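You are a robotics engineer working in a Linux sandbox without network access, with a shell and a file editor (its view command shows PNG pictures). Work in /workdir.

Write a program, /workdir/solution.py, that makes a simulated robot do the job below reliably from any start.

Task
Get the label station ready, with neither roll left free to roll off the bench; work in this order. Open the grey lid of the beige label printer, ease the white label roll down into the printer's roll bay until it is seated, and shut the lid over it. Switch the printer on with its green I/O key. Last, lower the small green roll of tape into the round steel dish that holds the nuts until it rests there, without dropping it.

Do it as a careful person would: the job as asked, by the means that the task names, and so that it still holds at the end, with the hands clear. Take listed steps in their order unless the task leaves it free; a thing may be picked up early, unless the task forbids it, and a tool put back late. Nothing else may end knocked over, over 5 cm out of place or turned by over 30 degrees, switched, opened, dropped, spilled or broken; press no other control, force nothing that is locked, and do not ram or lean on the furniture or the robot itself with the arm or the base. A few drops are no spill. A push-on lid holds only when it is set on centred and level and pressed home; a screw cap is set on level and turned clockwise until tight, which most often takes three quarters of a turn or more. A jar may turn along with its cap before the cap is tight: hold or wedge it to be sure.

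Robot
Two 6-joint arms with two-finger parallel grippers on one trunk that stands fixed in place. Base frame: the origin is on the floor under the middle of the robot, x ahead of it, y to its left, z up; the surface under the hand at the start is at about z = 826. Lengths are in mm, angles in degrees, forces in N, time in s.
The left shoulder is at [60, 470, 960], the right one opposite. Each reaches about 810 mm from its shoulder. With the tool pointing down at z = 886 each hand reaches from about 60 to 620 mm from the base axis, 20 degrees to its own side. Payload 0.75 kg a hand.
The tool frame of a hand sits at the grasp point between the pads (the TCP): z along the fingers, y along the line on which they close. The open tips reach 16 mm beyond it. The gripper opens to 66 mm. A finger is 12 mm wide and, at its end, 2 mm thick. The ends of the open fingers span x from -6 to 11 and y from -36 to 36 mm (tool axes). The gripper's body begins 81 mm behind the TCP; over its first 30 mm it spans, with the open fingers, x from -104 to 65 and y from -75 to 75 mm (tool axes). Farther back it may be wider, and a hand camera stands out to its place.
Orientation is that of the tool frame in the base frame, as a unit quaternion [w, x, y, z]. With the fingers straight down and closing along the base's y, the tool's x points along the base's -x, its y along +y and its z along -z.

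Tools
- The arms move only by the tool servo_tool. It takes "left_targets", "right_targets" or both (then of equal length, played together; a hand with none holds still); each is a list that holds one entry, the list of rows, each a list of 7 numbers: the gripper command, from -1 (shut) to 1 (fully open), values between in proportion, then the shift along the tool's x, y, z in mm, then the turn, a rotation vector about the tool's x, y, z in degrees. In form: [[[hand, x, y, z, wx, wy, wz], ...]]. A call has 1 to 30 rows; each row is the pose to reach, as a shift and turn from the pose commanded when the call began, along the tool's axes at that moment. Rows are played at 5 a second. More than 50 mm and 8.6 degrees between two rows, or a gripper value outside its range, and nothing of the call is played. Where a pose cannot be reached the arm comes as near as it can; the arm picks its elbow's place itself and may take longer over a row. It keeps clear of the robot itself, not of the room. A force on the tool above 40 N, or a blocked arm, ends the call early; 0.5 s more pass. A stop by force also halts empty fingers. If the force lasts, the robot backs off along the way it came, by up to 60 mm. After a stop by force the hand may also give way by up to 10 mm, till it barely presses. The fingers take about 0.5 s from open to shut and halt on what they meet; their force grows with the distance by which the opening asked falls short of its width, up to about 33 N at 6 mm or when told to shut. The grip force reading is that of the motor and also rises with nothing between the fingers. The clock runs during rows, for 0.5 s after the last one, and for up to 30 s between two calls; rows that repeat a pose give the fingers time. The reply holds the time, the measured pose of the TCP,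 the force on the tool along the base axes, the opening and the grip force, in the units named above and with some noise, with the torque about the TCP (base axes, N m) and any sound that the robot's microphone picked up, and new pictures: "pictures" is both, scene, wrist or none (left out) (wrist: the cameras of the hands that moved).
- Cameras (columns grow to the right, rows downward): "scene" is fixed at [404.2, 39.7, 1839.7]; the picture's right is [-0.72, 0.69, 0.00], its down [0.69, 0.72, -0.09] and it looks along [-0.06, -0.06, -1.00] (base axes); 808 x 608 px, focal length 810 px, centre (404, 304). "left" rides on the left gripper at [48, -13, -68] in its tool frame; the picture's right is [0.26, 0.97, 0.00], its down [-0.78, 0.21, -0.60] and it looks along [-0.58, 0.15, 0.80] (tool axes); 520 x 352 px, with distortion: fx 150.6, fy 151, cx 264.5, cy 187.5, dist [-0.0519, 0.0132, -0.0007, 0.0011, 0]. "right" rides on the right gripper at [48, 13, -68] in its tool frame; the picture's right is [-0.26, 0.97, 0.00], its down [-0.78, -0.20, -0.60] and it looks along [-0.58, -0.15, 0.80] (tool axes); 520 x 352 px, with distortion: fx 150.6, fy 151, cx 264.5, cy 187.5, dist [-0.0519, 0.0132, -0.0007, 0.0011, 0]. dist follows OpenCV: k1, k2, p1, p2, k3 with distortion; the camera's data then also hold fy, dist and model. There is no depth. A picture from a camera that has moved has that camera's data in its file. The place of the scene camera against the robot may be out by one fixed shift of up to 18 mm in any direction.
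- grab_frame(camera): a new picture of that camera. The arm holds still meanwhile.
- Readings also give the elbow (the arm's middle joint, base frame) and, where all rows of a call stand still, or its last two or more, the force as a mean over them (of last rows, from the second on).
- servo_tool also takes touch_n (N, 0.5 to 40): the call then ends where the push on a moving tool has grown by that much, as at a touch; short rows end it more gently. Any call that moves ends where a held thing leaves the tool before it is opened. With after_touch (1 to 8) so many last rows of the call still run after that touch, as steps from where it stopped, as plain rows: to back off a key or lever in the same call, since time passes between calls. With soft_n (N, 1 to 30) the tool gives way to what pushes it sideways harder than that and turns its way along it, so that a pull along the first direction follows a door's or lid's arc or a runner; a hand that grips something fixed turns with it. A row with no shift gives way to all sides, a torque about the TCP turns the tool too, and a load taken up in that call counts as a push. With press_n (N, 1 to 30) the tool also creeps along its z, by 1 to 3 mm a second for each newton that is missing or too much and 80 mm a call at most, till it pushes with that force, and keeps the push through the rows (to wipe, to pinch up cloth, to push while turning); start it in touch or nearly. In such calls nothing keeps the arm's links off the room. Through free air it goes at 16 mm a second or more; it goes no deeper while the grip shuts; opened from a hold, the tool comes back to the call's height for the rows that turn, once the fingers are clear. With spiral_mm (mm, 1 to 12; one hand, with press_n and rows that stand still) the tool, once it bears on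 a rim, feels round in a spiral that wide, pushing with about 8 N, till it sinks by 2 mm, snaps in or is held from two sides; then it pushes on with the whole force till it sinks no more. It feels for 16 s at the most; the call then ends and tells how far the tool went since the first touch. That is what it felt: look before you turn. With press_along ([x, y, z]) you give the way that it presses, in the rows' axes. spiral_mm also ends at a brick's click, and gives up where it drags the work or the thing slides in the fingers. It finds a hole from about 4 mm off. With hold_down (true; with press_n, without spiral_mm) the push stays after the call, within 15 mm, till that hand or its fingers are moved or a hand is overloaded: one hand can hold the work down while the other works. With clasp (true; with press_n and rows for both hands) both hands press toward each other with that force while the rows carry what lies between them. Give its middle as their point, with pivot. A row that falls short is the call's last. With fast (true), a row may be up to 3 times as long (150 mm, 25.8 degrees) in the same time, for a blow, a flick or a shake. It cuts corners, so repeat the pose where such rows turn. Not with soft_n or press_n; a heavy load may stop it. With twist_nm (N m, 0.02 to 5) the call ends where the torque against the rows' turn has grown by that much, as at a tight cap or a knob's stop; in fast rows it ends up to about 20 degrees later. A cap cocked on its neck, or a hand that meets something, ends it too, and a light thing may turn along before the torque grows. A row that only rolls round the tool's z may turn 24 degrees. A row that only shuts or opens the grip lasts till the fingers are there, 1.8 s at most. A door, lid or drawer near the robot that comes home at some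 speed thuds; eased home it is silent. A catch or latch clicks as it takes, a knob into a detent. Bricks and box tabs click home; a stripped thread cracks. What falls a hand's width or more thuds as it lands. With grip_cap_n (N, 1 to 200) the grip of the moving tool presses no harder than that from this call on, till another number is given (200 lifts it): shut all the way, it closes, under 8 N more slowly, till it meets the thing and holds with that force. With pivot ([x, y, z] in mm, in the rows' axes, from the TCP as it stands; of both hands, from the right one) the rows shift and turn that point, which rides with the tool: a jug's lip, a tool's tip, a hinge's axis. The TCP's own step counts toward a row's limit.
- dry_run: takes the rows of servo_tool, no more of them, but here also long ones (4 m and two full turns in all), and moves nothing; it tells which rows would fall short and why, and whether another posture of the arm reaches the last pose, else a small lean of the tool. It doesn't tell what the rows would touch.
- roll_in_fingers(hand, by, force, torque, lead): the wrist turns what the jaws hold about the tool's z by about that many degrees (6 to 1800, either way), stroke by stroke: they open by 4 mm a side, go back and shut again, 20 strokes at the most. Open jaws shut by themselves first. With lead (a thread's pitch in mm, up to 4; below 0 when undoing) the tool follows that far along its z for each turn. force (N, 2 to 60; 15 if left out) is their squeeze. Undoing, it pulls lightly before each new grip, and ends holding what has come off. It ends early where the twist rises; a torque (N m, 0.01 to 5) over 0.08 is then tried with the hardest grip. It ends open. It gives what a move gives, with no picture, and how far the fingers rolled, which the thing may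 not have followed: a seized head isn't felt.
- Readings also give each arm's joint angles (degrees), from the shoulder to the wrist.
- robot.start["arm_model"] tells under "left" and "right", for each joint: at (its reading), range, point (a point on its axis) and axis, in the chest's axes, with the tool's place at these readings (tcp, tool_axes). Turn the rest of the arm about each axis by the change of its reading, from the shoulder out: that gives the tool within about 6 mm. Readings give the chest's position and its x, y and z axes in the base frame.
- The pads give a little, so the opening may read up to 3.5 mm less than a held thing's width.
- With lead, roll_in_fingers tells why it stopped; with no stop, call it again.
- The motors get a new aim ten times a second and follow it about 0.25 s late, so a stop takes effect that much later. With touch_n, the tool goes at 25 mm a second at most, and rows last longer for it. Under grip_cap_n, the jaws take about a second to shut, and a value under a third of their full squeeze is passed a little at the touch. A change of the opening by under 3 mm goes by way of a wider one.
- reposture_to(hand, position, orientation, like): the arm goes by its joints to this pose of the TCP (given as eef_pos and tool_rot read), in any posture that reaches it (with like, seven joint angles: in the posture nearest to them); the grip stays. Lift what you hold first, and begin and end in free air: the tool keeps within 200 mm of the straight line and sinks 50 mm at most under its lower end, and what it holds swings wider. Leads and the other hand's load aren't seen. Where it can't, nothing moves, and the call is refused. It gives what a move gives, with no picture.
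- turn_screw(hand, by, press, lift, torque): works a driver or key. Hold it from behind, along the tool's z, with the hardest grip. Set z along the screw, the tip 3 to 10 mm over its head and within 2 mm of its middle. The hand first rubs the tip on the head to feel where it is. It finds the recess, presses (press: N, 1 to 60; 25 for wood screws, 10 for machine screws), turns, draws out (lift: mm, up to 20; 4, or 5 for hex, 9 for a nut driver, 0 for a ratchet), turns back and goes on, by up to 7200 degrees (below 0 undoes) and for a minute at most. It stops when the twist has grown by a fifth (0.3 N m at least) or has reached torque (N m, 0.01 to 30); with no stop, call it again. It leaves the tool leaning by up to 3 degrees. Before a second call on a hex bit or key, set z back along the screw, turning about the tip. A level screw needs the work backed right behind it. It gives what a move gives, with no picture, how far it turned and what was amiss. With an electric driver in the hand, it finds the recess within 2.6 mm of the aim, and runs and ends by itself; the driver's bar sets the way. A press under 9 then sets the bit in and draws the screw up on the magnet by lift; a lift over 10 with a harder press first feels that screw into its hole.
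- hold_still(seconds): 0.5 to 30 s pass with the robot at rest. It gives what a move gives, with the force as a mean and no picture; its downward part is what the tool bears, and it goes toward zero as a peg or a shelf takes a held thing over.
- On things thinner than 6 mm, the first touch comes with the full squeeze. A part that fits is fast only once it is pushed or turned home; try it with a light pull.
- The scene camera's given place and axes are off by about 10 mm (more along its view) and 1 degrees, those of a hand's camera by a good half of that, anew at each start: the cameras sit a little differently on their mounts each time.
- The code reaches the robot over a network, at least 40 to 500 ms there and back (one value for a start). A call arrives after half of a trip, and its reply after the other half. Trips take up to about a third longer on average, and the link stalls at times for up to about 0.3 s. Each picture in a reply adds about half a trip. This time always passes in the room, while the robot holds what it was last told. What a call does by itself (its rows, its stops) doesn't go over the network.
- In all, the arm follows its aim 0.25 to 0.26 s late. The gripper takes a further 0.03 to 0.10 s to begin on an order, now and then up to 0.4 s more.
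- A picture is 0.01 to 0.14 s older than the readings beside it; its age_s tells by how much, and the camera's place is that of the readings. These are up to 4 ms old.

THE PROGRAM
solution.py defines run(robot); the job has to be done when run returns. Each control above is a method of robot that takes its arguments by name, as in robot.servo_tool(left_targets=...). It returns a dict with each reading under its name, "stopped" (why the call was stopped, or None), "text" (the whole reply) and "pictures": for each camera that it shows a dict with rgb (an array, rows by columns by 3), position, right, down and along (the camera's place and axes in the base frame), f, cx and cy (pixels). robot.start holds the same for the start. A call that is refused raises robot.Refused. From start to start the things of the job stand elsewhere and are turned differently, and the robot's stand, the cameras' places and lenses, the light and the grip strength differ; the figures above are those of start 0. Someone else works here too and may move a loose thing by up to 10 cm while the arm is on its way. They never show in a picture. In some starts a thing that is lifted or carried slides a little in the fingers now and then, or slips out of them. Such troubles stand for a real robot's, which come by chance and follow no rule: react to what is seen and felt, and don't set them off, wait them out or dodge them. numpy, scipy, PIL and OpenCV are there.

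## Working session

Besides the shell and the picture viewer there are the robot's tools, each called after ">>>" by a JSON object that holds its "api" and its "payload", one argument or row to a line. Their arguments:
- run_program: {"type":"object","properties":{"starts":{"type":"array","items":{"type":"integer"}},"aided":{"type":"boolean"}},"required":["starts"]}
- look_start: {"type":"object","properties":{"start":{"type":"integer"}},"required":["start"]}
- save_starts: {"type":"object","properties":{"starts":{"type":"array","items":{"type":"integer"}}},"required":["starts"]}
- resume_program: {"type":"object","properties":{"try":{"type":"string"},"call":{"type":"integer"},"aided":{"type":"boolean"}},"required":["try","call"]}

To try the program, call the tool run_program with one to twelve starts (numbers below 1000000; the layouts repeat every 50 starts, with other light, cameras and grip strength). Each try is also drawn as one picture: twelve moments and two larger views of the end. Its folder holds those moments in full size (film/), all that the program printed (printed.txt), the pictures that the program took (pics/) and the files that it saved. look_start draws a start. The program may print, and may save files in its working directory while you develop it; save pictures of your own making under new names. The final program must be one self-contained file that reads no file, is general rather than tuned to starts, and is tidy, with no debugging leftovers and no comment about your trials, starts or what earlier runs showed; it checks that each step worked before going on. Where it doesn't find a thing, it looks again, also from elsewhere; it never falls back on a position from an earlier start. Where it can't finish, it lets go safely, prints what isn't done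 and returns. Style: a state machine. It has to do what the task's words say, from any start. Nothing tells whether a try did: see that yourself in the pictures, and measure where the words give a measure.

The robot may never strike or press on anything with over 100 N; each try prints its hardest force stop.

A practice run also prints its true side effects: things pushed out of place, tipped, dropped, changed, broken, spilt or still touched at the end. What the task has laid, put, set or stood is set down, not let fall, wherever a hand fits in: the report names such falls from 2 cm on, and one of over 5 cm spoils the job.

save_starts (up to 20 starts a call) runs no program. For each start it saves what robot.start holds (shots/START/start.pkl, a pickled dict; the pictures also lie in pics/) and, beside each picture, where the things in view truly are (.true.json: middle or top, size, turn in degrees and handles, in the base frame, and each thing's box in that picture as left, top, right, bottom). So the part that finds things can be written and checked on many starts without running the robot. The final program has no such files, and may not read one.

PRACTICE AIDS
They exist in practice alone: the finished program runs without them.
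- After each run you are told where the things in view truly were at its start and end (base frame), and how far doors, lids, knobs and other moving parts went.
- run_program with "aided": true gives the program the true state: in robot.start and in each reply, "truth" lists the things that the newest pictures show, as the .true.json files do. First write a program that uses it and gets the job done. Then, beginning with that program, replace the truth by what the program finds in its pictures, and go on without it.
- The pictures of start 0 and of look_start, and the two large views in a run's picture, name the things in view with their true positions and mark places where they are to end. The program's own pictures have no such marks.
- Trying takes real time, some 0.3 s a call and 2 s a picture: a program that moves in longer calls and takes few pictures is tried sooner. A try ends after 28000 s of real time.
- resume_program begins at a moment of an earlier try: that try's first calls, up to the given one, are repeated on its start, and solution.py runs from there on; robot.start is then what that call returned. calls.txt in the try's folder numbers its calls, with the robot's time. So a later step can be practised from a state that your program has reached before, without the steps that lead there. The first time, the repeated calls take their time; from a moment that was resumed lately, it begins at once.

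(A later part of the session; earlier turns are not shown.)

View /workdir/dev/c.jpg

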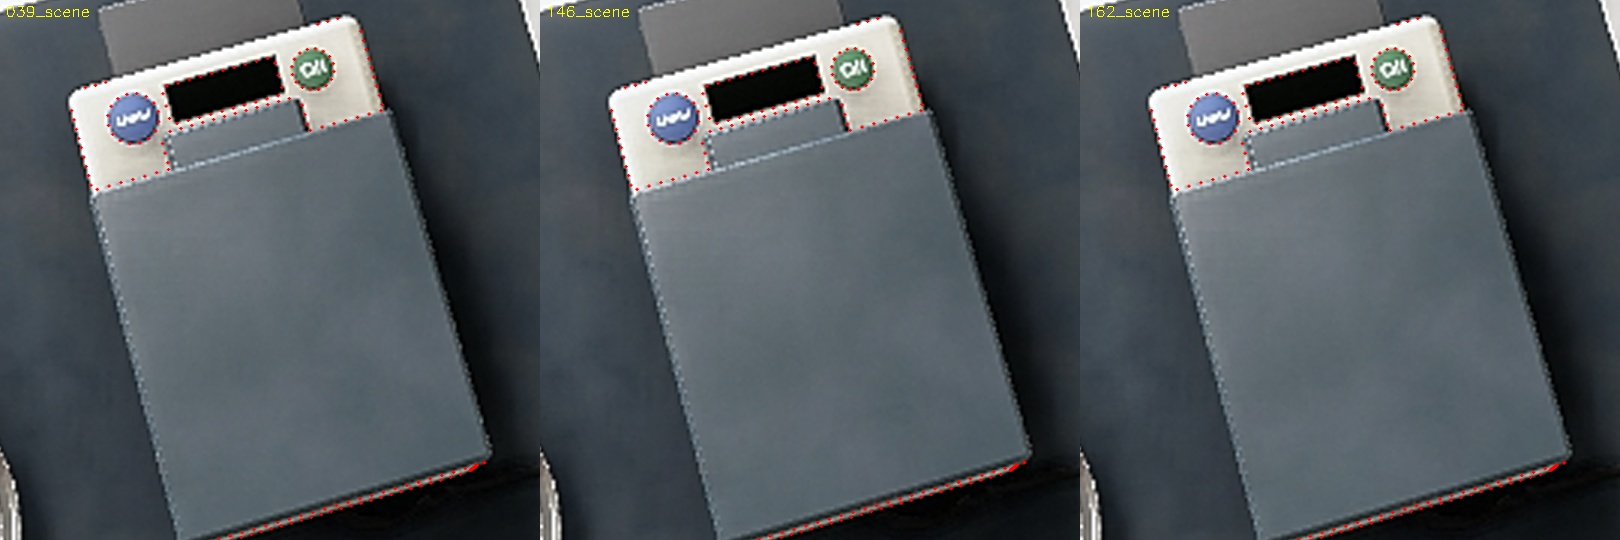

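>>> {"api": "save_starts", "payload": {
  "starts": [100,101,102,103,104,105,106,107,108,109,110,111,112,113,114,115,116,117,118,119]
}}

```text
shots/100: start.pkl, pics/000_scene.true.json, pics/000_right.true.json, pics/000_left.true.json
shots/101: start.pkl, pics/000_scene.true.json, pics/000_right.true.json, pics/000_left.true.json
shots/102: start.pkl, pics/000_scene.true.json, pics/000_right.true.json, pics/000_left.true.json
shots/103: start.pkl, pics/000_scene.true.json, pics/000_right.true.json, pics/000_left.true.json
shots/104: start.pkl, pics/000_scene.true.json, pics/000_right.true.json, pics/000_left.true.json
shots/105: start.pkl, pics/000_scene.true.json, pics/000_right.true.json, pics/000_left.true.json
shots/106: start.pkl, pics/000_scene.true.json, pics/000_right.true.json, pics/000_left.true.json
shots/107: start.pkl, pics/000_scene.true.json, pics/000_right.true.json, pics/000_left.true.json
shots/108: start.pkl, pics/000_scene.true.json, pics/000_right.true.json, pics/000_left.true.json
shots/109: start.pkl, pics/000_scene.true.json, pics/000_right.true.json, pics/000_left.true.json
shots/110: start.pkl, pics/000_scene.true.json, pics/000_right.true.json, pics/000_left.true.json
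shots/111: start.pkl, pics/000_scene.true.json, pics/000_right.true.json, pics/000_left.true.json
shots/112: start.pkl, pics/000_scene.true.json, pics/000_right.true.json, pics/000_left.true.json
shots/113: start.pkl, pics/000_scene.true.json, pics/000_right.true.json, pics/000_left.true.json
shots/114: start.pkl, pics/000_scene.true.json, pics/000_right.true.json, pics/000_left.true.json
shots/115: start.pkl, pics/000_scene.true.json, pics/000_right.true.json, pics/000_left.true.json
shots/116: start.pkl, pics/000_scene.true.json, pics/000_right.true.json, pics/000_left.true.json
shots/117: start.pkl, pics/000_scene.true.json, pics/000_right.true.json, pics/000_left.true.json
shots/118: start.pkl, pics/000_scene.true.json, pics/000_right.true.json, pics/000_left.true.json
shots/119: start.pkl, pics/000_scene.true.json, pics/000_right.true.json, pics/000_left.true.json
```

>>> {"api": "save_starts", "payload": {
  "starts": [150,151,152,153,154,155,156,157,158,159,160,161,162,163,164,165,166,167,168,169]
}}

```text
shots/150: start.pkl, pics/000_scene.true.json, pics/000_right.true.json, pics/000_left.true.json
shots/151: start.pkl, pics/000_scene.true.json, pics/000_right.true.json, pics/000_left.true.json
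shots/152: start.pkl, pics/000_scene.true.json, pics/000_right.true.json, pics/000_left.true.json
shots/153: start.pkl, pics/000_scene.true.json, pics/000_right.true.json, pics/000_left.true.json
shots/154: start.pkl, pics/000_scene.true.json, pics/000_right.true.json, pics/000_left.true.json
shots/155: start.pkl, pics/000_scene.true.json, pics/000_right.true.json, pics/000_left.true.json
shots/156: start.pkl, pics/000_scene.true.json, pics/000_right.true.json, pics/000_left.true.json
shots/157: start.pkl, pics/000_scene.true.json, pics/000_right.true.json, pics/000_left.true.json
shots/158: start.pkl, pics/000_scene.true.json, pics/000_right.true.json, pics/000_left.true.json
shots/159: start.pkl, pics/000_scene.true.json, pics/000_right.true.json, pics/000_left.true.json
shots/160: start.pkl, pics/000_scene.true.json, pics/000_right.true.json, pics/000_left.true.json
shots/161: start.pkl, pics/000_scene.true.json, pics/000_right.true.json, pics/000_left.true.json
shots/162: start.pkl, pics/000_scene.true.json, pics/000_right.true.json, pics/000_left.true.json
shots/163: start.pkl, pics/000_scene.true.json, pics/000_right.true.json, pics/000_left.true.json
shots/164: start.pkl, pics/000_scene.true.json, pics/000_right.true.json, pics/000_left.true.json
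shots/165: start.pkl, pics/000_scene.true.json, pics/000_right.true.json, pics/000_left.true.json
shots/166: start.pkl, pics/000_scene.true.json, pics/000_right.true.json, pics/000_left.true.json
shots/167: start.pkl, pics/000_scene.true.json, pics/000_right.true.json, pics/000_left.true.json
shots/168: start.pkl, pics/000_scene.true.json, pics/000_right.true.json, pics/000_left.true.json
shots/169: start.pkl, pics/000_scene.true.json, pics/000_right.true.json, pics/000_left.true.json
```

>>> {"api": "save_starts", "payload": {
  "starts": [200,201,202,203,204,205,206,207,208,209,210,211,212,213,214,215,216,217,218,219]
}}

```text
shots/200: start.pkl, pics/000_scene.true.json, pics/000_right.true.json, pics/000_left.true.json
shots/201: start.pkl, pics/000_scene.true.json, pics/000_right.true.json, pics/000_left.true.json
shots/202: start.pkl, pics/000_scene.true.json, pics/000_right.true.json, pics/000_left.true.json
shots/203: start.pkl, pics/000_scene.true.json, pics/000_right.true.json, pics/000_left.true.json
shots/204: start.pkl, pics/000_scene.true.json, pics/000_right.true.json, pics/000_left.true.json
shots/205: start.pkl, pics/000_scene.true.json, pics/000_right.true.json, pics/000_left.true.json
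shots/206: start.pkl, pics/000_scene.true.json, pics/000_right.true.json, pics/000_left.true.json
shots/207: start.pkl, pics/000_scene.true.json, pics/000_right.true.json, pics/000_left.true.json
shots/208: start.pkl, pics/000_scene.true.json, pics/000_right.true.json, pics/000_left.true.json
shots/209: start.pkl, pics/000_scene.true.json, pics/000_right.true.json, pics/000_left.true.json
shots/210: start.pkl, pics/000_scene.true.json, pics/000_right.true.json, pics/000_left.true.json
shots/211: start.pkl, pics/000_scene.true.json, pics/000_right.true.json, pics/000_left.true.json
shots/212: start.pkl, pics/000_scene.true.json, pics/000_right.true.json, pics/000_left.true.json
shots/213: start.pkl, pics/000_scene.true.json, pics/000_right.true.json, pics/000_left.true.json
shots/214: start.pkl, pics/000_scene.true.json, pics/000_right.true.json, pics/000_left.true.json
shots/215: start.pkl, pics/000_scene.true.json, pics/000_right.true.json, pics/000_left.true.json
shots/216: start.pkl, pics/000_scene.true.json, pics/000_right.true.json, pics/000_left.true.json
shots/217: start.pkl, pics/000_scene.true.json, pics/000_right.true.json, pics/000_left.true.json
shots/218: start.pkl, pics/000_scene.true.json, pics/000_right.true.json, pics/000_left.true.json
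shots/219: start.pkl, pics/000_scene.true.json, pics/000_right.true.json, pics/000_left.true.json
```

```bash
cd /workdir; ls; wc -l src/*.py; cat dev/L.py; cat dev/ed.py
```

```text
dev
diag.txt
pics
runs
shots
solution.py
src
start0
   12 src/00_head.py
   72 src/10_geom.py
  221 src/20_view.py
  240 src/30_models.py
  339 src/40_arm.py
  142 src/45_find.py
   31 src/50_world.py
  146 src/60_paths.py
  132 src/65_plans.py
  144 src/70_eyes.py
  345 src/80_job.py
    4 src/90_run.py
 1828 total
import glob,pickle,json,sys
for _f in sorted(glob.glob('/workdir/src/[0-8]*.py')): exec(compile(open(_f).read(),_f,'exec'))
np.set_printoptions(precision=2,suppress=True,linewidth=200)
def q2R(q): return Rotation.from_quat([q[1],q[2],q[3],q[0]]).as_matrix()
def truth(s):
    T={}
    for c in ['left','right','scene']:
        for t in json.load(open(f'/workdir/shots/{s}/pics/000_{c}.true.json'))['things']: T[t['name']]=t
    return T
def start(s): return pickle.load(open(f'/workdir/shots/{s}/start.pkl','rb'))
def toolpose(r,h): return Pose(r[h+'_eef_pos'],q2R(r[h+'_tool_rot']))
def draw(view,edges=None,s=2,gamma=.75,col=(0,0,255),label=None,box=None):
    o=(255*(view.rgb[:,:,::-1]/255.)**gamma).astype(np.uint8)
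    o[view.hidden>0]=(o[view.hidden>0]*[1,.7,.7]).astype(np.uint8)
    x0,y0,x1,y1=box or (0,0,o.shape[1],o.shape[0])
    o=cv2.warpAffine(o,np.array([[s,0,(.5-x0)*s-.5],[0,s,(.5-y0)*s-.5]]),(int((x1-x0)*s),int((y1-y0)*s)),flags=cv2.INTER_CUBIC)
    for e,c in zip(edges if isinstance(edges,list) else [edges],[col,(0,255,0),(255,0,255),(255,255,0)]):
        if e is None or not len(e): continue
        for p in (view.project(e.points if isinstance(e,Edges) else e)+.5-[x0,y0])*s-.5:
            if np.all(np.abs(p)<5000): cv2.circle(o,tuple(np.round(p*8).astype(int)),8,c,-1,cv2.LINE_AA,3)
    if label is not None: cv2.putText(o,str(label),(5,16),0,.5,(0,255,255),1)
    return o
def sheet(ims,cols,f='/workdir/dev/c.jpg'):
    h=max(i.shape[0] for i in ims); w=max(i.shape[1] for i in ims)
    ims=[cv2.copyMakeBorder(i,0,h-i.shape[0],0,w-i.shape[1],0) for i in ims]
    while len(ims)%cols: ims.append(ims[0]*0)
    cv2.imwrite(f,np.vstack([np.hstack(ims[i:i+cols]) for i in range(0,len(ims),cols)]))
def tview(r,h):
    v=View(r['pictures'][h]); v.pose=toolpose(r,h).inv()@v.pose; return v
def wview(r,h,mount):
    v=tview(r,h); t=toolpose(r,h); v.pose=t@mount@v.pose
    for hull in finger_hulls(r[h+'_finger_gap']): v.hide(t(hull),3)
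    return v
class Replay:
    """feeds logged replies to Arm objects"""
    def __init__(s,run,cal=True):
        s.log=pickle.load(open(f'/workdir/runs/{run}/log.pkl','rb')); s.start=s.log[0][2]
        s.arms={h:Arm(s,h) for h in('left','right')}
        for h,a in s.arms.items():
            if cal: a.calibrate([r['pictures'][h] for n,kw,r in s.log if n=='grab_frame' and kw['camera']==h][:4])
        s.T={}
    def grab_frame(s,camera): return s.cur
    def __iter__(s):
        for i,(n,kw,r) in enumerate(s.log):
            s.cur=r
            for k in r.get('truth') or []: s.T[k['name']]=k
            if 'left_eef_pos' in r:
                for h,a in s.arms.items():
                    before=a.joints; a.read(r); a.moved=np.where(np.abs(a.joints-before)>.2,np.sign(a.joints-before),getattr(a,'moved',np.zeros(6)))
                    if n=='reposture_to' and kw['hand']==h: a.command=Pose(kw['position'],q2R(kw['orientation']))
                    elif n=='servo_tool' and h+'_targets' in kw:
                        row=kw[h+'_targets'][0][-1]; a.command=a.command@Pose(row[1:4],turn(row[4:]))
                        if r['stopped']: a.command=a.read_pose
            yield i,n,kw,r
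    def printer(s): return Pose(np.array(s.T['printer lid']['pivot'])-HINGE)
def looks(run):
    """yields (i,state,camera,view,replay,printer) for all pictures after calibration"""
    import re
    c=pickle.load(open('/workdir/dev/cals.pkl','rb'))[run]; rp=Replay(run,False); P=Pose(*c['printer'])
    for h,(o,p,R) in c['arms'].items(): rp.arms[h].offsets=o; rp.arms[h].camera=Pose(p,R)
    st=[(int(k),n) for n,k in re.findall(r'== (\w+) \[(\d+)\]',open(f'/workdir/runs/{run}/diag.txt').read())]
    for i,n,kw,r in rp:
        s=[n_ for k,n_ in st if k<i]
        if n=='grab_frame' and s and s[-1]!='find_station':
            cam=kw['camera']
            if cam=='scene': v=View(r['pictures'][cam]); v.pose=Pose(*c['corr'])@v.pose
            else: v=rp.arms[cam].look()
            yield i,s[-1],cam,v,rp,P
def cal_runs(): return sorted(pickle.load(open('/workdir/dev/cals.pkl','rb')))
def mkview(rgb,hidden,focal,centre,dist,pose):
    v=View.__new__(View); v.rgb=rgb.astype(np.float32); v.hidden=hidden; v.focal=focal; v.centre=centre; v.dist=dist; v.pose=Pose(*pose); return v
def pic(run,name):
    d=json.load(open(f'/workdir/runs/{run}/pics/{name}.json')); d['rgb']=cv2.imread(f'/workdir/runs/{run}/pics/{name}.png')[:,:,::-1]; return d
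def sub(f,old,new,count=1):
    p='/workdir/src/'+f+'.py'; s=open(p).read()
    assert old in s, (f,old[:60]); open(p,'w').write(s.replace(old,new) if count==0 else s.replace(old,new,count))
def cut(f,a,b,new):
    p='/workdir/src/'+f+'.py'; s=open(p).read(); i=s.index(a); j=len(s) if b is None else s.index(b,i)
    open(p,'w').write(s[:i]+new+s[j:])
```

```bash
cd /workdir; cat src/00_head.py src/10_geom.py src/20_view.py src/30_models.py
```

```text
"""Gets the label station ready: loads the label printer, switches it on, puts the tape in the dish."""

from collections import Counter
from contextlib import suppress
from itertools import groupby, islice, product

import cv2
import numpy as np
from scipy.ndimage import uniform_filter1d
from scipy.optimize import least_squares
from scipy.spatial.transform import Rotation

# ---------------------------------------------------------------- geometry

UP = np.array([0.0, 0.0, 1.0])


def vec(*values):
    return np.array(values, float)


def unit(v):
    return v / np.maximum(np.linalg.norm(v, axis=-1, keepdims=True), 1e-9)


def turn(rotvec):
    """Rotation matrix of a rotation vector in degrees."""
    return cv2.Rodrigues(np.radians(np.asarray(rotvec, float)))[0]


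def rotvec(matrix):
    return Rotation.from_matrix(matrix).as_rotvec(degrees=True)


def rot_y(angle):
    return turn([0, angle, 0])


def rot_z(angle):
    return turn([0, 0, angle])


def wrap(angle):
    return (angle + 180) % 360 - 180


def heading(v):
    return np.degrees(np.arctan2(v[1], v[0]))


def level(azimuth):
    return rot_z(azimuth)[:, 0]


class Pose:
    """A rigid frame: place p and axes R (as columns)."""

    def __init__(self, p=(0, 0, 0), R=np.eye(3)):
        self.p, self.R = np.array(p, float), np.array(R, float)

    def __call__(self, points):
        return np.asarray(points, float) @ self.R.T + self.p

    def __matmul__(self, other):
        return Pose(self(other.p), self.R @ other.R)

    def inv(self):
        return Pose(-self.R.T @ self.p, self.R.T)

    def shifted(self, shift):
        return Pose(self.p + shift, self.R)

    def nudged(self, step):
        """Shifted by step[:3] and turned about its own origin by step[3:], both in the outer axes."""
        return Pose(self.p + step[:3], turn(step[3:]) @ self.R)

    def step_to(self, other):
        return np.r_[other.p - self.p, rotvec(other.R @ self.R.T)]


def levelled(pose, z):
    return Pose(vec(*pose.p[:2], z), rot_z(heading(pose.R[:, 0])))


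# ---------------------------------------------------------------- pictures and edge fitting

GREY = vec(1, 1, 1) / 3
ANY = vec(0, 0, 0)


class View:
    """A picture with its lens and the pose of its camera."""

    def __init__(self, picture, pose=None):
        self.rgb = np.ascontiguousarray(picture["rgb"][..., :3]).astype(np.float32)
        axes = np.array([picture["right"], picture["down"], picture["along"]], float).T
        self.pose = pose or Pose(picture["position"], Rotation.from_matrix(axes).as_matrix())
        self.focal = vec(picture["f"], picture.get("fy", picture["f"]))
        self.centre = vec(picture["cx"], picture["cy"]) - 0.5
        self.dist = np.array(picture.get("dist", np.zeros(5)), float)
        self.hidden = np.zeros(self.rgb.shape[:2], np.uint8)

    def project(self, points):
        local = (np.asarray(points, float) - self.pose.p) @ self.pose.R
        depth = np.maximum(local[..., 2], 0.2 * np.linalg.norm(local, axis=-1) + 1e-9)
        x, y = local[..., 0] / depth, local[..., 1] / depth
        k1, k2, p1, p2, k3 = self.dist
        r = x * x + y * y
        gain = 1 + r * (k1 + r * (k2 + r * k3))
        bent = np.stack([x * gain + 2 * p1 * x * y + p2 * (r + 2 * x * x),
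                         y * gain + 2 * p2 * x * y + p1 * (r + 2 * y * y)], -1)
        return bent * self.focal + self.centre

    def rays(self, pixels):
        pixels = np.asarray(pixels, float)
        flat = ((pixels - self.centre) / self.focal).reshape(-1, 1, 2)
        flat = cv2.undistortPoints(flat, np.eye(3), self.dist).reshape(pixels.shape)
        return unit(np.concatenate([flat, np.ones_like(flat[..., :1])], -1)) @ self.pose.R.T

    def on_level(self, pixels, z):
        """The points at height z that these pixels show."""
        rays = self.rays(pixels)
        return self.pose.p + rays * ((z - self.pose.p[2]) / np.minimum(rays[..., 2:], -0.02))

    def sample(self, pixels, image=None):
        pixels = np.clip(pixels, -50, 2000).astype(np.float32)
        image = self.rgb if image is None else image
        flat = pixels.reshape(-1, 2)
        grid = np.resize(flat, (-(-len(flat) // 512), 512, 2))
        values = cv2.remap(image, grid, None, cv2.INTER_LINEAR, borderMode=cv2.BORDER_REPLICATE)
        return values.reshape(-1, *image.shape[2:])[:len(flat)].reshape(pixels.shape[:-1] + image.shape[2:])

    def shows(self, pixels, margin=3):
        rows, cols = self.hidden.shape
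        inside = np.all((pixels >= margin) & (pixels <= vec(cols, rows) - 1 - margin), -1)
        return inside & (self.sample(pixels, self.hidden) == 0)

    def hide(self, corners, grow=0):
        """Marks what lies behind the convex hull of these points as not seen."""
        hull = cv2.convexHull(np.round(np.clip(self.project(corners), -3000, 3000)).astype(np.int32))
        cv2.fillConvexPoly(self.hidden, hull, 255)
        if grow:
            cv2.polylines(self.hidden, [hull], True, 255, 2 * grow)


class Edges:
    """Points on a thing's edges, each with its tangent, the way to its brighter side, and the
    mix of colours in which that side is brighter (ANY: whatever change of colour)."""

    def __init__(self, points, tangents, bright, mix=GREY):
        self.points = np.asarray(points, float).reshape(-1, 3)
        self.tangents, self.bright, self.mix = (
            np.broadcast_to(a, self.points.shape) for a in (tangents, bright, mix))

    def _parts(self):
        return self.points, self.tangents, self.bright, self.mix

    def __len__(self):
        return len(self.points)

    def __add__(self, other):
        return Edges(*(np.vstack(pair) for pair in zip(self._parts(), other._parts())))

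    def __getitem__(self, chosen):
        return Edges(*(a[chosen] for a in self._parts()))

    def placed(self, pose):
        return Edges(pose(self.points), self.tangents @ pose.R.T, self.bright @ pose.R.T, self.mix)

    def in_picture(self, view):
        """Pixels, and unit normals towards the brighter side."""
        pixels = view.project(self.points)
        along = unit(view.project(self.points + 0.2 * self.tangents) - pixels)
        normals = np.stack([-along[..., 1], along[..., 0]], -1)
        side = np.sum((view.project(self.points + 0.2 * self.bright) - pixels) * normals, -1)
        return pixels, normals * np.where(side < 0, -1, 1)[..., None]


NO_EDGES = Edges(np.zeros((0, 3)), 0, 0)


def line(start, end, bright, count, mix=GREY):
    start, end = np.asarray(start, float), np.asarray(end, float)
    share = (np.arange(count)[:, None] + 0.5) / count
    return Edges(start + share * (end - start), unit(end - start), np.asarray(bright, float), mix)


def ring(centre, radius, outward, count, mix=GREY):
    """A circle round the z axis; outward is 1 where the outside is the brighter side, else -1."""
    angle = np.arange(count) * 2 * np.pi / count
    spokes = np.stack([np.cos(angle), np.sin(angle), 0 * angle], -1)
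    return Edges(centre + radius * spokes, np.cross(UP, spokes), outward * spokes, mix)


def contrast(change, mix):
    return np.where(mix.any(-1), np.sum(change * mix, -1), np.linalg.norm(change, axis=-1) / np.sqrt(3))


def find_steps(view, pixels, normals, mix, reach):
    """Offset along each normal of the best step in brightness, and that step's height."""
    offsets = np.arange(-reach - 1.5, reach + 1.6, 0.5)
    along = np.stack([normals[:, 1], -normals[:, 0]], -1)[:, None]
    track = pixels[:, None] + offsets[:, None] * normals[:, None]
    profile = sum(view.sample(track + side * along) for side in (-1, 0, 1)) / 3
    steps, offsets = contrast(profile[:, 4:] - profile[:, :-4], mix[:, None]), offsets[2:-2]
    peak = (steps[:, 1:-1] >= steps[:, :-2]) & (steps[:, 1:-1] >= steps[:, 2:])
    merit = peak * np.sqrt(np.maximum(steps[:, 1:-1], 0)) * np.exp(-0.5 * (offsets[1:-1] / reach) ** 2)
    best, rows = merit.argmax(1) + 1, np.arange(len(pixels))
    before, top, after = (steps[rows, best + k] for k in (-1, 0, 1))
    fine = np.clip(0.25 * (after - before) / np.maximum(2 * top - before - after, 1e-3), -0.25, 0.25)
    return offsets[best] + fine, top * (merit.max(1) > 0)


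class Fit:
    """A fitted pose, the numbers of edge points that fit and that were tried, and the normal matrix
    of the pictures alone, which tells how firmly they hold each of the six ways of nudging the pose."""

    def __init__(self, pose, fitting=0, tried=0, firmness=np.zeros((6, 6))):
        self.pose, self.fitting, self.tried, self.firmness = pose, fitting, tried, firmness

    def good(self, points, share):
        return self.fitting >= max(points, share * self.tried)


def best_of(fits, points, share):
    """The pose of the best fit, if that is good."""
    fit = max(fits, key=lambda fit: fit.fitting / max(fit.tried, 2 * points))
    return fit.pose if fit.good(points, share) else None


def fit_edges(targets, pose, prior, reaches=(8, 5, 3, 2, 2), faint=5.0):
    """Moves a pose until its model edges lie on the pictures' edges.

    targets holds (view, function from a pose to its visible edges in its own frame); prior gives
    weighted residuals of a pose."""
    for reach in reaches:
        matches, tried = [], 0
        for view, model in targets:
            edges = model(pose)
            if not len(edges):
                continue
            pixels, normals = edges.placed(pose).in_picture(view)
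            seen = view.shows(pixels)
            if not seen.any():
                continue
            offset, height = find_steps(view, pixels[seen], normals[seen], edges.mix[seen], reach)
            found = pixels[seen] + offset[:, None] * normals[seen]
            trust = np.clip((height - faint) / (3 * faint), 0, 1) * view.shows(found)
            matches.append((view, edges.points[seen], found, normals[seen], trust))
            tried += int(seen.sum())
        if not matches:
            return Fit(pose)
        trust = np.concatenate([m[4] for m in matches])

        def misfit(trial):
            return np.concatenate([np.sum((v.project(trial(p)) - f) * n, -1) for v, p, f, n, _ in matches])

        for scale in np.geomspace(reach / 2, max(reach / 5, 0.5), 4):
            error, held = misfit(pose), prior(pose)
            weight = np.sqrt(trust) / (1 + (error / scale) ** 2) / max(scale, 0.8)
            trials = [pose.nudged(0.01 * axis) for axis in np.eye(6)]
            slope = np.array([np.r_[(misfit(t) - error) * weight, prior(t) - held] for t in trials]).T / 0.01
            step = np.linalg.solve(slope.T @ slope + 1e-4 * np.eye(6), -slope.T @ np.r_[error * weight, held])
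            pose = pose.nudged(step)
    slope = slope[:len(trust)]
    return Fit(pose, int(np.sum((np.abs(misfit(pose)) < 1.0) & (trust > 0.1))), tried, slope.T @ slope)


def near(pose, mm, degrees):
    """A prior that holds a pose near this one."""
    spread = np.r_[np.ones(3) * mm, np.ones(3) * degrees]
    return lambda trial: pose.step_to(trial) / spread


def best_shifts(targets, pose, shifts, blur, count=1):
    """The pose shifted so that its edges meet the most steps in the pictures, best first."""
    score = np.zeros(len(shifts))
    for view, model in targets:
        edges = model(pose).placed(pose)
        _, normals = edges.in_picture(view)
        smooth = cv2.GaussianBlur(view.rgb, (0, 0), blur / 2)
        for first in range(0, len(shifts), 500):
            pixels = view.project(edges.points + shifts[first:first + 500, None])
            step = view.sample(pixels + blur * normals, smooth) - view.sample(pixels - blur * normals, smooth)
            step = np.maximum(contrast(step, edges.mix), 0)
            score[first:first + 500] += np.sum(step / (step + 15) * view.shows(pixels), 1)
    chosen = []
    for _ in range(count):
        chosen.append(shifts[score.argmax()])
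        score[np.linalg.norm(shifts - chosen[-1], axis=1) < 6] = -1
    return [pose.shifted(shift) for shift in chosen]


def lattice(spans, pitch):
    axes = [np.arange(-(span // pitch), span // pitch + 1) * pitch for span in spans]
    return np.stack(np.meshgrid(*axes), -1).reshape(-1, 3).astype(float)



def search_fit(targets, guess, spans, prior, pitch=3, tries=5):
    """Searches round a guess, and fits from the likeliest places."""
    starts = best_shifts(targets, guess, lattice(spans, pitch), 2.5, tries)
    return max((fit_edges(targets, pose, prior, (6, 4, 3, 2, 2)) for pose in starts), key=lambda fit: fit.fitting)


# ---------------------------------------------------------------- shapes of the hand and the things (mm)

BENCH_Z = 826.0
LIGHT, DARK = 1.0, 0.0

TIP_X, TIP_Z, TOE_IN = 3.0, 15.5, 0.096
FINGER_FACE_LINES = [((-1.5, 15.5), (-24.2, -48.7), 24), ((-0.5, 15.5), (7.3, 15.5), 4),
                     ((10.8, 1.3), (19.0, -37.7), 8), ((0.5, -7.0), (-16.8, -56.2), 8),
                     ((3.2, -7.0), (11.0, -43.7), 8), ((11.0, -43.7), (19.8, -53.2), 4),
                     ((-16.0, -56.5), (18.0, -56.5), 8)]


def finger_edges(gap):
    edges = NO_EDGES
    for side in (-1, 1):
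        for start, end, count in FINGER_FACE_LINES:
            ends = [(x, side * (gap / 2 + TOE_IN * (TIP_Z - z)), z) for x, z in (start, end)]
            edges += line(*ends, UP, count, ANY)
        edges += line((7.8, side * (gap / 2 + 3.2), TIP_Z), (14.9, side * (gap / 2 + 15.1), -15.7), UP, 18, ANY)
    return edges


def finger_hulls(gap):
    """Corner points of convex pieces that together cover the fingers, in the tool frame."""
    sections = [(TIP_Z, -1.5, 8.0, 3.2), (-16, -12.7, 15.5, 16), (-39, -21, 21, 24), (-46, -23.5, 27.5, 26),
                (-53, -25.5, 29.5, 27), (-66, -24, 27, 28)]
    rings = [[[(x, side * (gap / 2 + y), z) for x in (far, near_x) for y in (TOE_IN * (TIP_Z - z), back)]
              for z, far, near_x, back in sections] for side in (-1, 1)]
    return [np.array(a + b) for finger in rings for a, b in zip(finger, finger[1:])]


def hand_spheres(side, gap):
    """Spheres (x, y, z, radius) that cover a hand, in its tool frame."""
    fingers = [(x, way * (gap / 2 + y), z, radius) for way in (-1, 1)
               for x, y, z, radius in ((3, 2, 11, 5), (2, 7, -5, 11), (1, 13, -28, 20), (2, 16, -55, 27))]
    rail = [(0, y, -92, 22) for y in (-57, -28, 0, 28, 57)]
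    bracket = [(x, 0, -110, 30) for x in (-40, -68, -97)]
    motor = [(0, 0, z, 42) for z in (-130, -165, -200)]
    return np.array(fingers + rail + bracket + motor + [(48, 13 * side, -82, 30)], float)


class Block:
    """A box with rounded edges, LIGHT or DARK; a shade of None marks one that only hides things."""

    def __init__(self, x, y, z, shade=None, rounding=0.0, pose=Pose()):
        self.low, self.high = np.array([x, y, z], float).T
        self.shade, self.rounding, self.pose = shade, rounding, pose

    def hits(self, eye, rays):
        """How far along each ray the box begins; infinite for a miss."""
        origin, rays = self.pose.inv()(eye), rays @ self.pose.R + 1e-9
        ends = np.array([(self.low - origin) / rays, (self.high - origin) / rays])
        enter, leave = ends.min(0).max(1), ends.max(0).min(1)
        return np.where((enter < leave) & (enter > 0), enter, np.inf)

    def distance(self, points):
        local = self.pose.inv()(points)
        return np.linalg.norm(np.maximum(np.maximum(self.low - local, local - self.high), 0), axis=-1)

    def outline(self, eye, pitch):
        """Its silhouette from this eye, with the outward side as the bright one; also the points
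        of the unrounded box that belong to it."""
        eye, edges, sharp = self.pose.inv()(eye), NO_EDGES, [np.zeros((0, 3))]
        bounds, axes = np.array([self.low, self.high]), np.eye(3)
        facing = np.array([eye < self.low, eye > self.high])
        for along, (a, b) in enumerate(((1, 2), (0, 2), (0, 1))):
            count = int((self.high - self.low)[along] // pitch)
            for i, j in ((0, 0), (0, 1), (1, 0), (1, 1)):
                if count == 0 or facing[i, a] == facing[j, b]:
                    continue
                ends = np.array([self.low + self.rounding, self.high - self.rounding])
                ends[:, a], ends[:, b] = bounds[i, a], bounds[j, b]
                corner = (2 * i - 1) * axes[a] + (2 * j - 1) * axes[b]
                out = unit(np.cross(axes[along], ends[0] - eye))
                out *= np.sign(out @ corner)
                sharp.append(line(*ends, out, count).points)
                edges += line(*(ends + self.rounding * (out - corner)), out, count)
        return edges.placed(self.pose), self.pose(np.vstack(sharp))


class Drum:
    """A cylinder round the z axis of a pose; hollow if it has a bore."""

    def __init__(self, pose, radius, half, bore=0.0):
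        self.pose, self.radius, self.half, self.bore = pose, radius, half, bore

    def distance(self, points):
        local = self.pose.inv()(points)
        across = np.hypot(local[..., 0], local[..., 1])
        return np.hypot(across - across.clip(self.bore, self.radius), np.maximum(np.abs(local[..., 2]) - self.half, 0))

    def corners(self):
        return self.pose(np.vstack([ring(end * self.half * UP, self.radius, 1, 24).points for end in (-1, 1)]))


def unblocked(edges, eye, blocks):
    if not len(edges) or not blocks:
        return edges
    reach = np.linalg.norm(edges.points - eye, axis=1)
    return edges[np.min([b.hits(eye, unit(edges.points - eye)) for b in blocks], 0) > reach - 3]


def block_edges(blocks, eye, pitch):
    """The visible silhouette edges of a group of blocks that part two different shades."""
    edges = NO_EDGES
    shades = np.array([np.nan if b.shade is None else b.shade for b in blocks] + [DARK])
    for block in blocks:
        if block.shade is None:
            continue
        outline, sharp = block.outline(eye, pitch)
        rays = unit(sharp + 0.3 * outline.bright - eye)
        depths = np.array([b.hits(eye, rays) for b in blocks] + [np.full(len(rays), 1e9)])
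        beyond = shades[depths.argmin(0)] - block.shade
        keep = (depths.min(0) > np.linalg.norm(sharp - eye, axis=1) - 3) & (np.abs(beyond) == 1)
        edges += Edges(outline.points, outline.tangents, outline.bright * beyond[:, None])[keep]
    return edges


# The printer's frame lies midway between its two keys, level with their tops: x back, y left, z up.
PANEL_Z = 903.0
POWER_KEY, PRINT_KEY = vec(0, 40, 0), vec(0, -40, 0)
HINGE, LID_STOP = vec(180, 0, 0), 105.0
BAY_X, BAY_HALF_WIDTH, BAY_FLOOR = 103.0, 47.0, -65.0
BODY_BLOCKS = [Block((-20, 51), (-65, 65), (-69, -1), LIGHT, 6), Block((157, 180), (-65, 65), (-69, -1), LIGHT, 6),
               Block((51, 157), (47, 65), (-69, -1), LIGHT, 6), Block((51, 157), (-65, -47), (-69, -1), LIGHT, 6),
               Block((51, 157), (-47, 47), (-69, BAY_FLOOR), DARK),            # floor of the bay
               Block((-10, 6.8), (-25, 25), (-2, -0.7), DARK),                 # display
               Block((40, 49.7), (-43.7, 43.7), (-10, 0), DARK, 4.9),          # platen
               Block((-21, -19), (-45.5, 45.5), (-21.8, -16.4), DARK),         # label slot
               Block((-56, -20), (-45, 45), (-30, -23), None)]                 # tray


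def lid_pose(angle):
    """Carries points of the shut lid to where they are at this opening."""
    return Pose(HINGE, rot_y(angle)) @ Pose(-HINGE)


def lid_blocks(angle):
    return [Block((32.5, 180), (-64, 64), (0.4, 41), DARK, 1, lid_pose(angle)),
            Block((16, 32.5), (-30, 30), (29, 35), DARK, 2, lid_pose(angle))]  # tab


def lid_outline(eye, angle):
    """The outline of the lid and its tab, against whatever lies behind them."""
    blocks = lid_blocks(angle)
    edges = blocks[0].outline(eye, 5.0)[0] + blocks[1].outline(eye, 3.0)[0]
    return unblocked(Edges(edges.points, edges.tangents, edges.bright, ANY), eye, blocks + BODY_BLOCKS)


def printer_edges(eye, lid_angle):
    blocks = BODY_BLOCKS + lid_blocks(lid_angle)
    keys = ring(POWER_KEY, 9.1, 1, 16, vec(0.7, 0, 0.3)) + ring(PRINT_KEY, 11, 1, 16, vec(0.7, 0.3, 0))
    return block_edges(blocks, eye, 5.0) + (unblocked(keys, eye, blocks) if eye[2] > 5 else NO_EDGES)


# The label roll's frame lies in its middle, with x along its axis.
ROLL_RADIUS, ROLL_HALF, CORE_RING = 38.0, 40.0, 14.8
LYING, END_FOR_END = Pose(R=rot_y(90)), Pose(R=rot_z(180))


def tilt_of(roll):
    """The angle between the roll's axis and the level."""
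    return np.degrees(np.arcsin(min(abs(roll.R[2, 0]), 1)))


def upright(roll):
    return tilt_of(roll) > 60


def high_end_first(roll):
    """The same roll with x leading down from its higher end, and z as far up as can be."""
    axis = roll.R[:, 0] * (-1 if roll.R[2, 0] > 0 else 1)
    return Pose(roll.p, rot_z(heading(axis)) @ rot_y(tilt_of(roll)))


def cylinder_edges(eye, radius, half, count, mix=GREY):
    """The silhouette of a cylinder round z that is brighter than what is round it."""
    edges = NO_EDGES
    for end in (-1, 1):
        rim = ring(vec(0, 0, end * half), radius, 1, count)
        side_seen = np.sum((eye - rim.points) * rim.bright, 1) > 0
        inward = -rim.bright if end * eye[2] > half else -end * UP
        edges += Edges(rim.points, rim.tangents, inward, mix)[side_seen != (end * eye[2] > half)]
    off_axis = np.hypot(eye[0], eye[1])
    if off_axis > radius + 1:
        for side in (-1, 1):
            spoke = level(heading(eye) + side * np.degrees(np.arccos(radius / off_axis)))
            steps = max(int(count * half / (np.pi * radius)), 1)
            edges += line(radius * spoke - half * UP, radius * spoke + half * UP, -spoke, steps, mix)
    return edges


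def roll_edges(eye, mix=GREY):
    eye = LYING.inv()(eye)
    edges = cylinder_edges(eye, ROLL_RADIUS, ROLL_HALF, 48, mix)
    if abs(eye[2]) - ROLL_HALF > 0.15 * np.linalg.norm(eye):
        edges += ring(vec(0, 0, np.sign(eye[2]) * ROLL_HALF), CORE_RING, 1, 20, vec(0, 0.3, 0.7))
    return edges.placed(LYING)


SEATED = Pose([BAY_X, 0, BAY_FLOOR + ROLL_RADIUS], rot_z(90))


def roll_in_bay_edges(eye, printer):
    """The edges of the roll that the printer leaves in sight; printer is its pose in the roll's frame."""
    blocks = [Block(*zip(block.low, block.high), pose=printer) for block in BODY_BLOCKS]
    near_rim = ring(np.sign(eye[0]) * ROLL_HALF * UP, ROLL_RADIUS, 1, 48, ANY).placed(LYING)
    return unblocked(roll_edges(eye, ANY) + near_rim, eye, blocks)


# The tape's frame lies in its middle, the dish's in the middle of its rim; both have z up.
TAPE_RADIUS, TAPE_CORE, TAPE_HALF = 31.0, 20.9, 9.5
DISH_RADIUS, DISH_HEIGHT, NUT_TOPS = 75.5, 42.0, -20.0
RESTING_TAPE = UP * (NUT_TOPS + TAPE_HALF)
GREEN = vec(-0.5, 1, -0.5)


def tape_edges(eye):
    return cylinder_edges(eye, TAPE_RADIUS, TAPE_HALF, 48, GREEN) + ring(TAPE_HALF * UP, TAPE_CORE, 1, 24, GREEN)


def dish_edges(eye):
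    return ring(vec(0, 0, 0), DISH_RADIUS, -1, 72)


def seen_from(view, model, *args):
    """A target for fit_edges, from a model that takes the eye's place in the thing's frame."""
    return view, lambda pose: model(pose.inv()(view.pose.p), *args)


def find_fingers(pictures, camera, gap):
    """The fingers' pose in the tool frame as a hand's camera has them, which tells that camera's error.
    They are sought in the mean of the pictures, where all else is blurred."""
    edges = finger_edges(gap)
    mean = dict(pictures[0], rgb=np.mean([picture["rgb"] for picture in pictures], 0))
    targets = [(View(picture, camera), lambda pose: edges) for picture in (mean, *pictures)]
    starts = best_shifts(targets[:1], Pose(), lattice((22, 22, 30), 2), 3.5, 25)
    return best_of([fit_edges(targets[1:], pose, near(Pose(), 6, 0.5), (6, 4, 3, 2, 2), 3) for pose in starts], 100, 0.62)
```

```bash
cd /workdir; cat src/70_eyes.py src/50_world.py
```

```text
# ---------------------------------------------------------------- looking about

LOOKOUTS = (vec(300, 60, 1120), vec(280, 260, 1100))
SIDES = 5


class Eyes:
    """Takes pictures, and finds the things in them."""

    def __init__(self, robot, arms, world):
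        self.robot, self.arms, self.world = robot, arms, world
        self.scene_correction, self.passed_over = Pose(), 0

    def scene(self):
        view = View(self.robot.grab_frame(camera="scene")["pictures"]["scene"])
        view.pose = self.scene_correction @ view.pose
        return view

    def views(self, first):
        """A view of the scene camera, a new one, and then the hands' views from over the bench."""
        yield first
        yield self.scene()
        for arm in self.arms:
            for place in LOOKOUTS:
                lookout = Pose(place * vec(1, -arm.side, 1), pointing(25 * arm.side, 70))
                arm.travel(arm.solve(lookout, arm.home), self.world.shapes())
                view = arm.look()
                arm.park(self.world.shapes())
                yield view

    def find(self, name, finder, first):
        for view in self.views(first):
            pose = finder(view)
            if pose:
                return pose
        raise Trouble(f"the {name} is not to be seen")

    def look_round(self, arm, first):
        """Pictures of the printer from several sides, each with the joints' readings."""
        world, shots = self.world, []
        arm.grip(WIDE, wait=1)
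        for joints in islice(vantage_points(arm, world.printer([10, 0, 0]), world.shapes()), first, first + SIDES):
            arm.travel(joints, world.shapes())
            shots.append((arm.picture(), arm.readings))
        arm.park(world.shapes())
        return shots

    def match(self, shots):
        """Finds the joints' offsets and the printer's pose with which each hand's pictures agree."""
        world = self.world
        guess = printer = levelled(world.printer, PANEL_Z)
        for arm in self.arms:
            arm.calibrate([picture for picture, _ in shots[arm]])
        for span, pitch, share in ((48, 4, 0.72), (15, 3, 0.66), (3, 3, 0.66)):
            sightings = []
            for arm in self.arms:
                for picture, readings in shots[arm]:
                    target = seen_from(arm.view(picture, readings), printer_edges, world.lid_angle)
                    fit = search_fit([target], printer, (span,) * 3, near(printer, max(span, 10), 4), pitch)
                    if fit.good(60, share) and (span > 3 or not differ(fit.pose, printer, 6)):
                        sightings.append((arm, readings, arm.pose_at(readings).inv() @ fit.pose, fit.firmness))
            printer = calibrate_arms(self.arms, sightings, guess)
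        if min(sum(arm is sighting[0] for sighting in sightings) for arm in self.arms) < 3:
            raise Trouble("the hands' cameras do not agree on the printer")
        world.printer = printer

    def calibrate(self):
        """Each hand looks at the printer; that tells where it, the hands and the cameras truly are.
        A further try looks from other sides."""
        world, first = self.world, self.passed_over
        self.passed_over += 2
        self.match({arm: self.look_round(arm, first) for arm in self.arms})
        seen = find_printer(self.scene(), world.lid_angle) or find_printer(self.scene(), world.lid_angle)
        if not seen:
            raise Trouble("the scene camera does not make out the printer")
        self.scene_correction = world.printer @ seen.inv() @ self.scene_correction


def printer_from_above(view, known, lid_angle):
    """The printer's pose in the scene camera's view; the known one unless it has been moved."""
    seen = find_printer(view, lid_angle)
    seen = seen and levelled(seen, known.p[2])
    return seen if seen and differ(seen, known, 3, 1) else known


def printer_near(view, known, lid_angle):
    """The printer's pose as a hand's view has it."""
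    fit = search_fit([seen_from(view, printer_edges, lid_angle)], known, (9, 9, 9), near(known, 2, 0.4), tries=2)
    return fit.pose if fit.good(30, 0.5) else known


def lid_from_above(view, printer, known):
    """The lid's angle in the scene camera's view; the known one as long as the view agrees with it."""
    angles = np.arange(40, LID_STOP, 2) if lid_raised(view, printer) else np.arange(0, 40, 2)
    scores = lid_scores(view, printer, angles)
    agreeing = angles[scores > scores.max() - 0.05]
    return known if np.abs(agreeing + 1 - known).min() < 4 else angles[scores.argmax()]


def lid_near(view, printer, expected):
    """The lid's angle in a hand's view; the farther from the expected one, the clearer it has to show."""
    angles = np.arange(max(expected - 20, 0), min(expected + 20, LID_STOP) + 1)
    fits = [fit_edges([seen_from(view, lid_outline, angle)], printer, near(printer, 2, 0.3), (5, 3, 2), 3)
            for angle in angles]
    shares = uniform_filter1d([fit.fitting / max(fit.tried, 30) for fit in fits], 3)
    return angles[np.argmax(shares - 0.01 * np.abs(angles - expected))]


def roll_near(view, known):
    """The label roll near its known pose, with x the way that it was; None if it is not there."""
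    if known.p[2] > BENCH_Z + ROLL_HALF + 10:
        fit = fit_edges([seen_from(view, roll_edges, ANY)], known, near(known, 1.5, 1))
        return fit.pose if fit.good(20, 0.3) else None
    roll = best_of([fit_standing(view, known, 6, roll_edges, swivel=3)], 25, 0.8)
    roll = on_bench(roll or best_of(fit_roll(view, known.p, heading(known.R[:, 0]) + vec(0, 45, 90, 135), 24), 25, 0.55))
    if roll and upright(roll) and upright(known):
        return Pose(roll.p, known.R)
    return roll @ END_FOR_END if roll and roll.R[:, 0] @ known.R[:, 0] < 0 else roll


def tape_near(view, known):
    tape = best_of([fit_standing(view, known, 24, tape_edges)], 25, 0.55)
    return tape and Pose(vec(*tape.p[:2], (tape.p[2] + BENCH_Z + TAPE_HALF) / 2))


def dish_near(view, known):
    dish = best_of([fit_standing(view, known, 15, dish_edges, rise=6)], 16, 0.58)
    return dish and Pose(vec(*dish.p[:2], (dish.p[2] + known.p[2]) / 2))


def held_near(arm, view, held, model, *args):
    """Where a held thing now is in the tool frame."""
    known = arm.pose @ held
    guesses = [known] + [arm.pose @ Pose(R=rot_y(swing)) @ held for swing in (-20, 20)]
    fits = [search_fit([seen_from(view, model, *args)], guess, (9, 9, 9), near(guess, 6, 8), tries=3) for guess in guesses]
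    pose = best_of(fits[:1], 25, 0.8) or best_of(fits, 20, 0.5)
    return arm.pose.inv() @ pose if pose else held


def differ(a, b, mm, degrees=180.0):
    step = a.step_to(b)
    return np.linalg.norm(step[:3]) > mm or np.linalg.norm(step[3:]) > degrees

# ---------------------------------------------------------------- what stands on the bench

BENCH_EDGE = -115.0
BENCH = Block((-3000, 3000), (-3000, 3000), (0, BENCH_Z))


class World:
    """The things as last seen; None for one that has not been found or does not lie on the bench."""

    def __init__(self):
        self.printer = self.roll = self.tape = self.dish = None
        self.lid_angle = 0.0

    def shapes(self, *without):
        """What the arms have to keep clear of."""
        if self.printer is None:
            return [Block((-3000, 3000), (-3000, 3000), (0, BENCH_Z + 200))]
        at = self.printer
        groups = {
            "bench": [BENCH],
            "printer": [Block((-20, 180), (-65, 65), (-77, 0), pose=at), Block((-56, 0), (-45, 45), (-77, -23), pose=at)],
            "lid": [Block(*zip(b.low, b.high), pose=at @ b.pose) for b in lid_blocks(self.lid_angle)],
            "behind": [Block((222, 900), (-900, 900), (-77, 110), pose=at)],
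            "left corner": [Block((205, 900), (165, 900), (-77, 700), pose=at)],
            "right end": [Block((-130, 900), (-900, -428), (-77, 0), pose=at)],
            "dish": [Drum(self.dish.shifted(-UP * DISH_HEIGHT), DISH_RADIUS, DISH_HEIGHT)] if self.dish else [],
            "dish rim": [Drum(self.dish.shifted(-8 * UP), DISH_RADIUS, 8, DISH_RADIUS - 4)] if self.dish else [],
            "roll": [Drum(self.roll @ LYING, ROLL_RADIUS, ROLL_HALF)] if self.roll else [],
            "tape": [Drum(self.tape, TAPE_RADIUS, TAPE_HALF)] if self.tape else []}
        return [shape for name, group in groups.items() if name not in without for shape in group]
```

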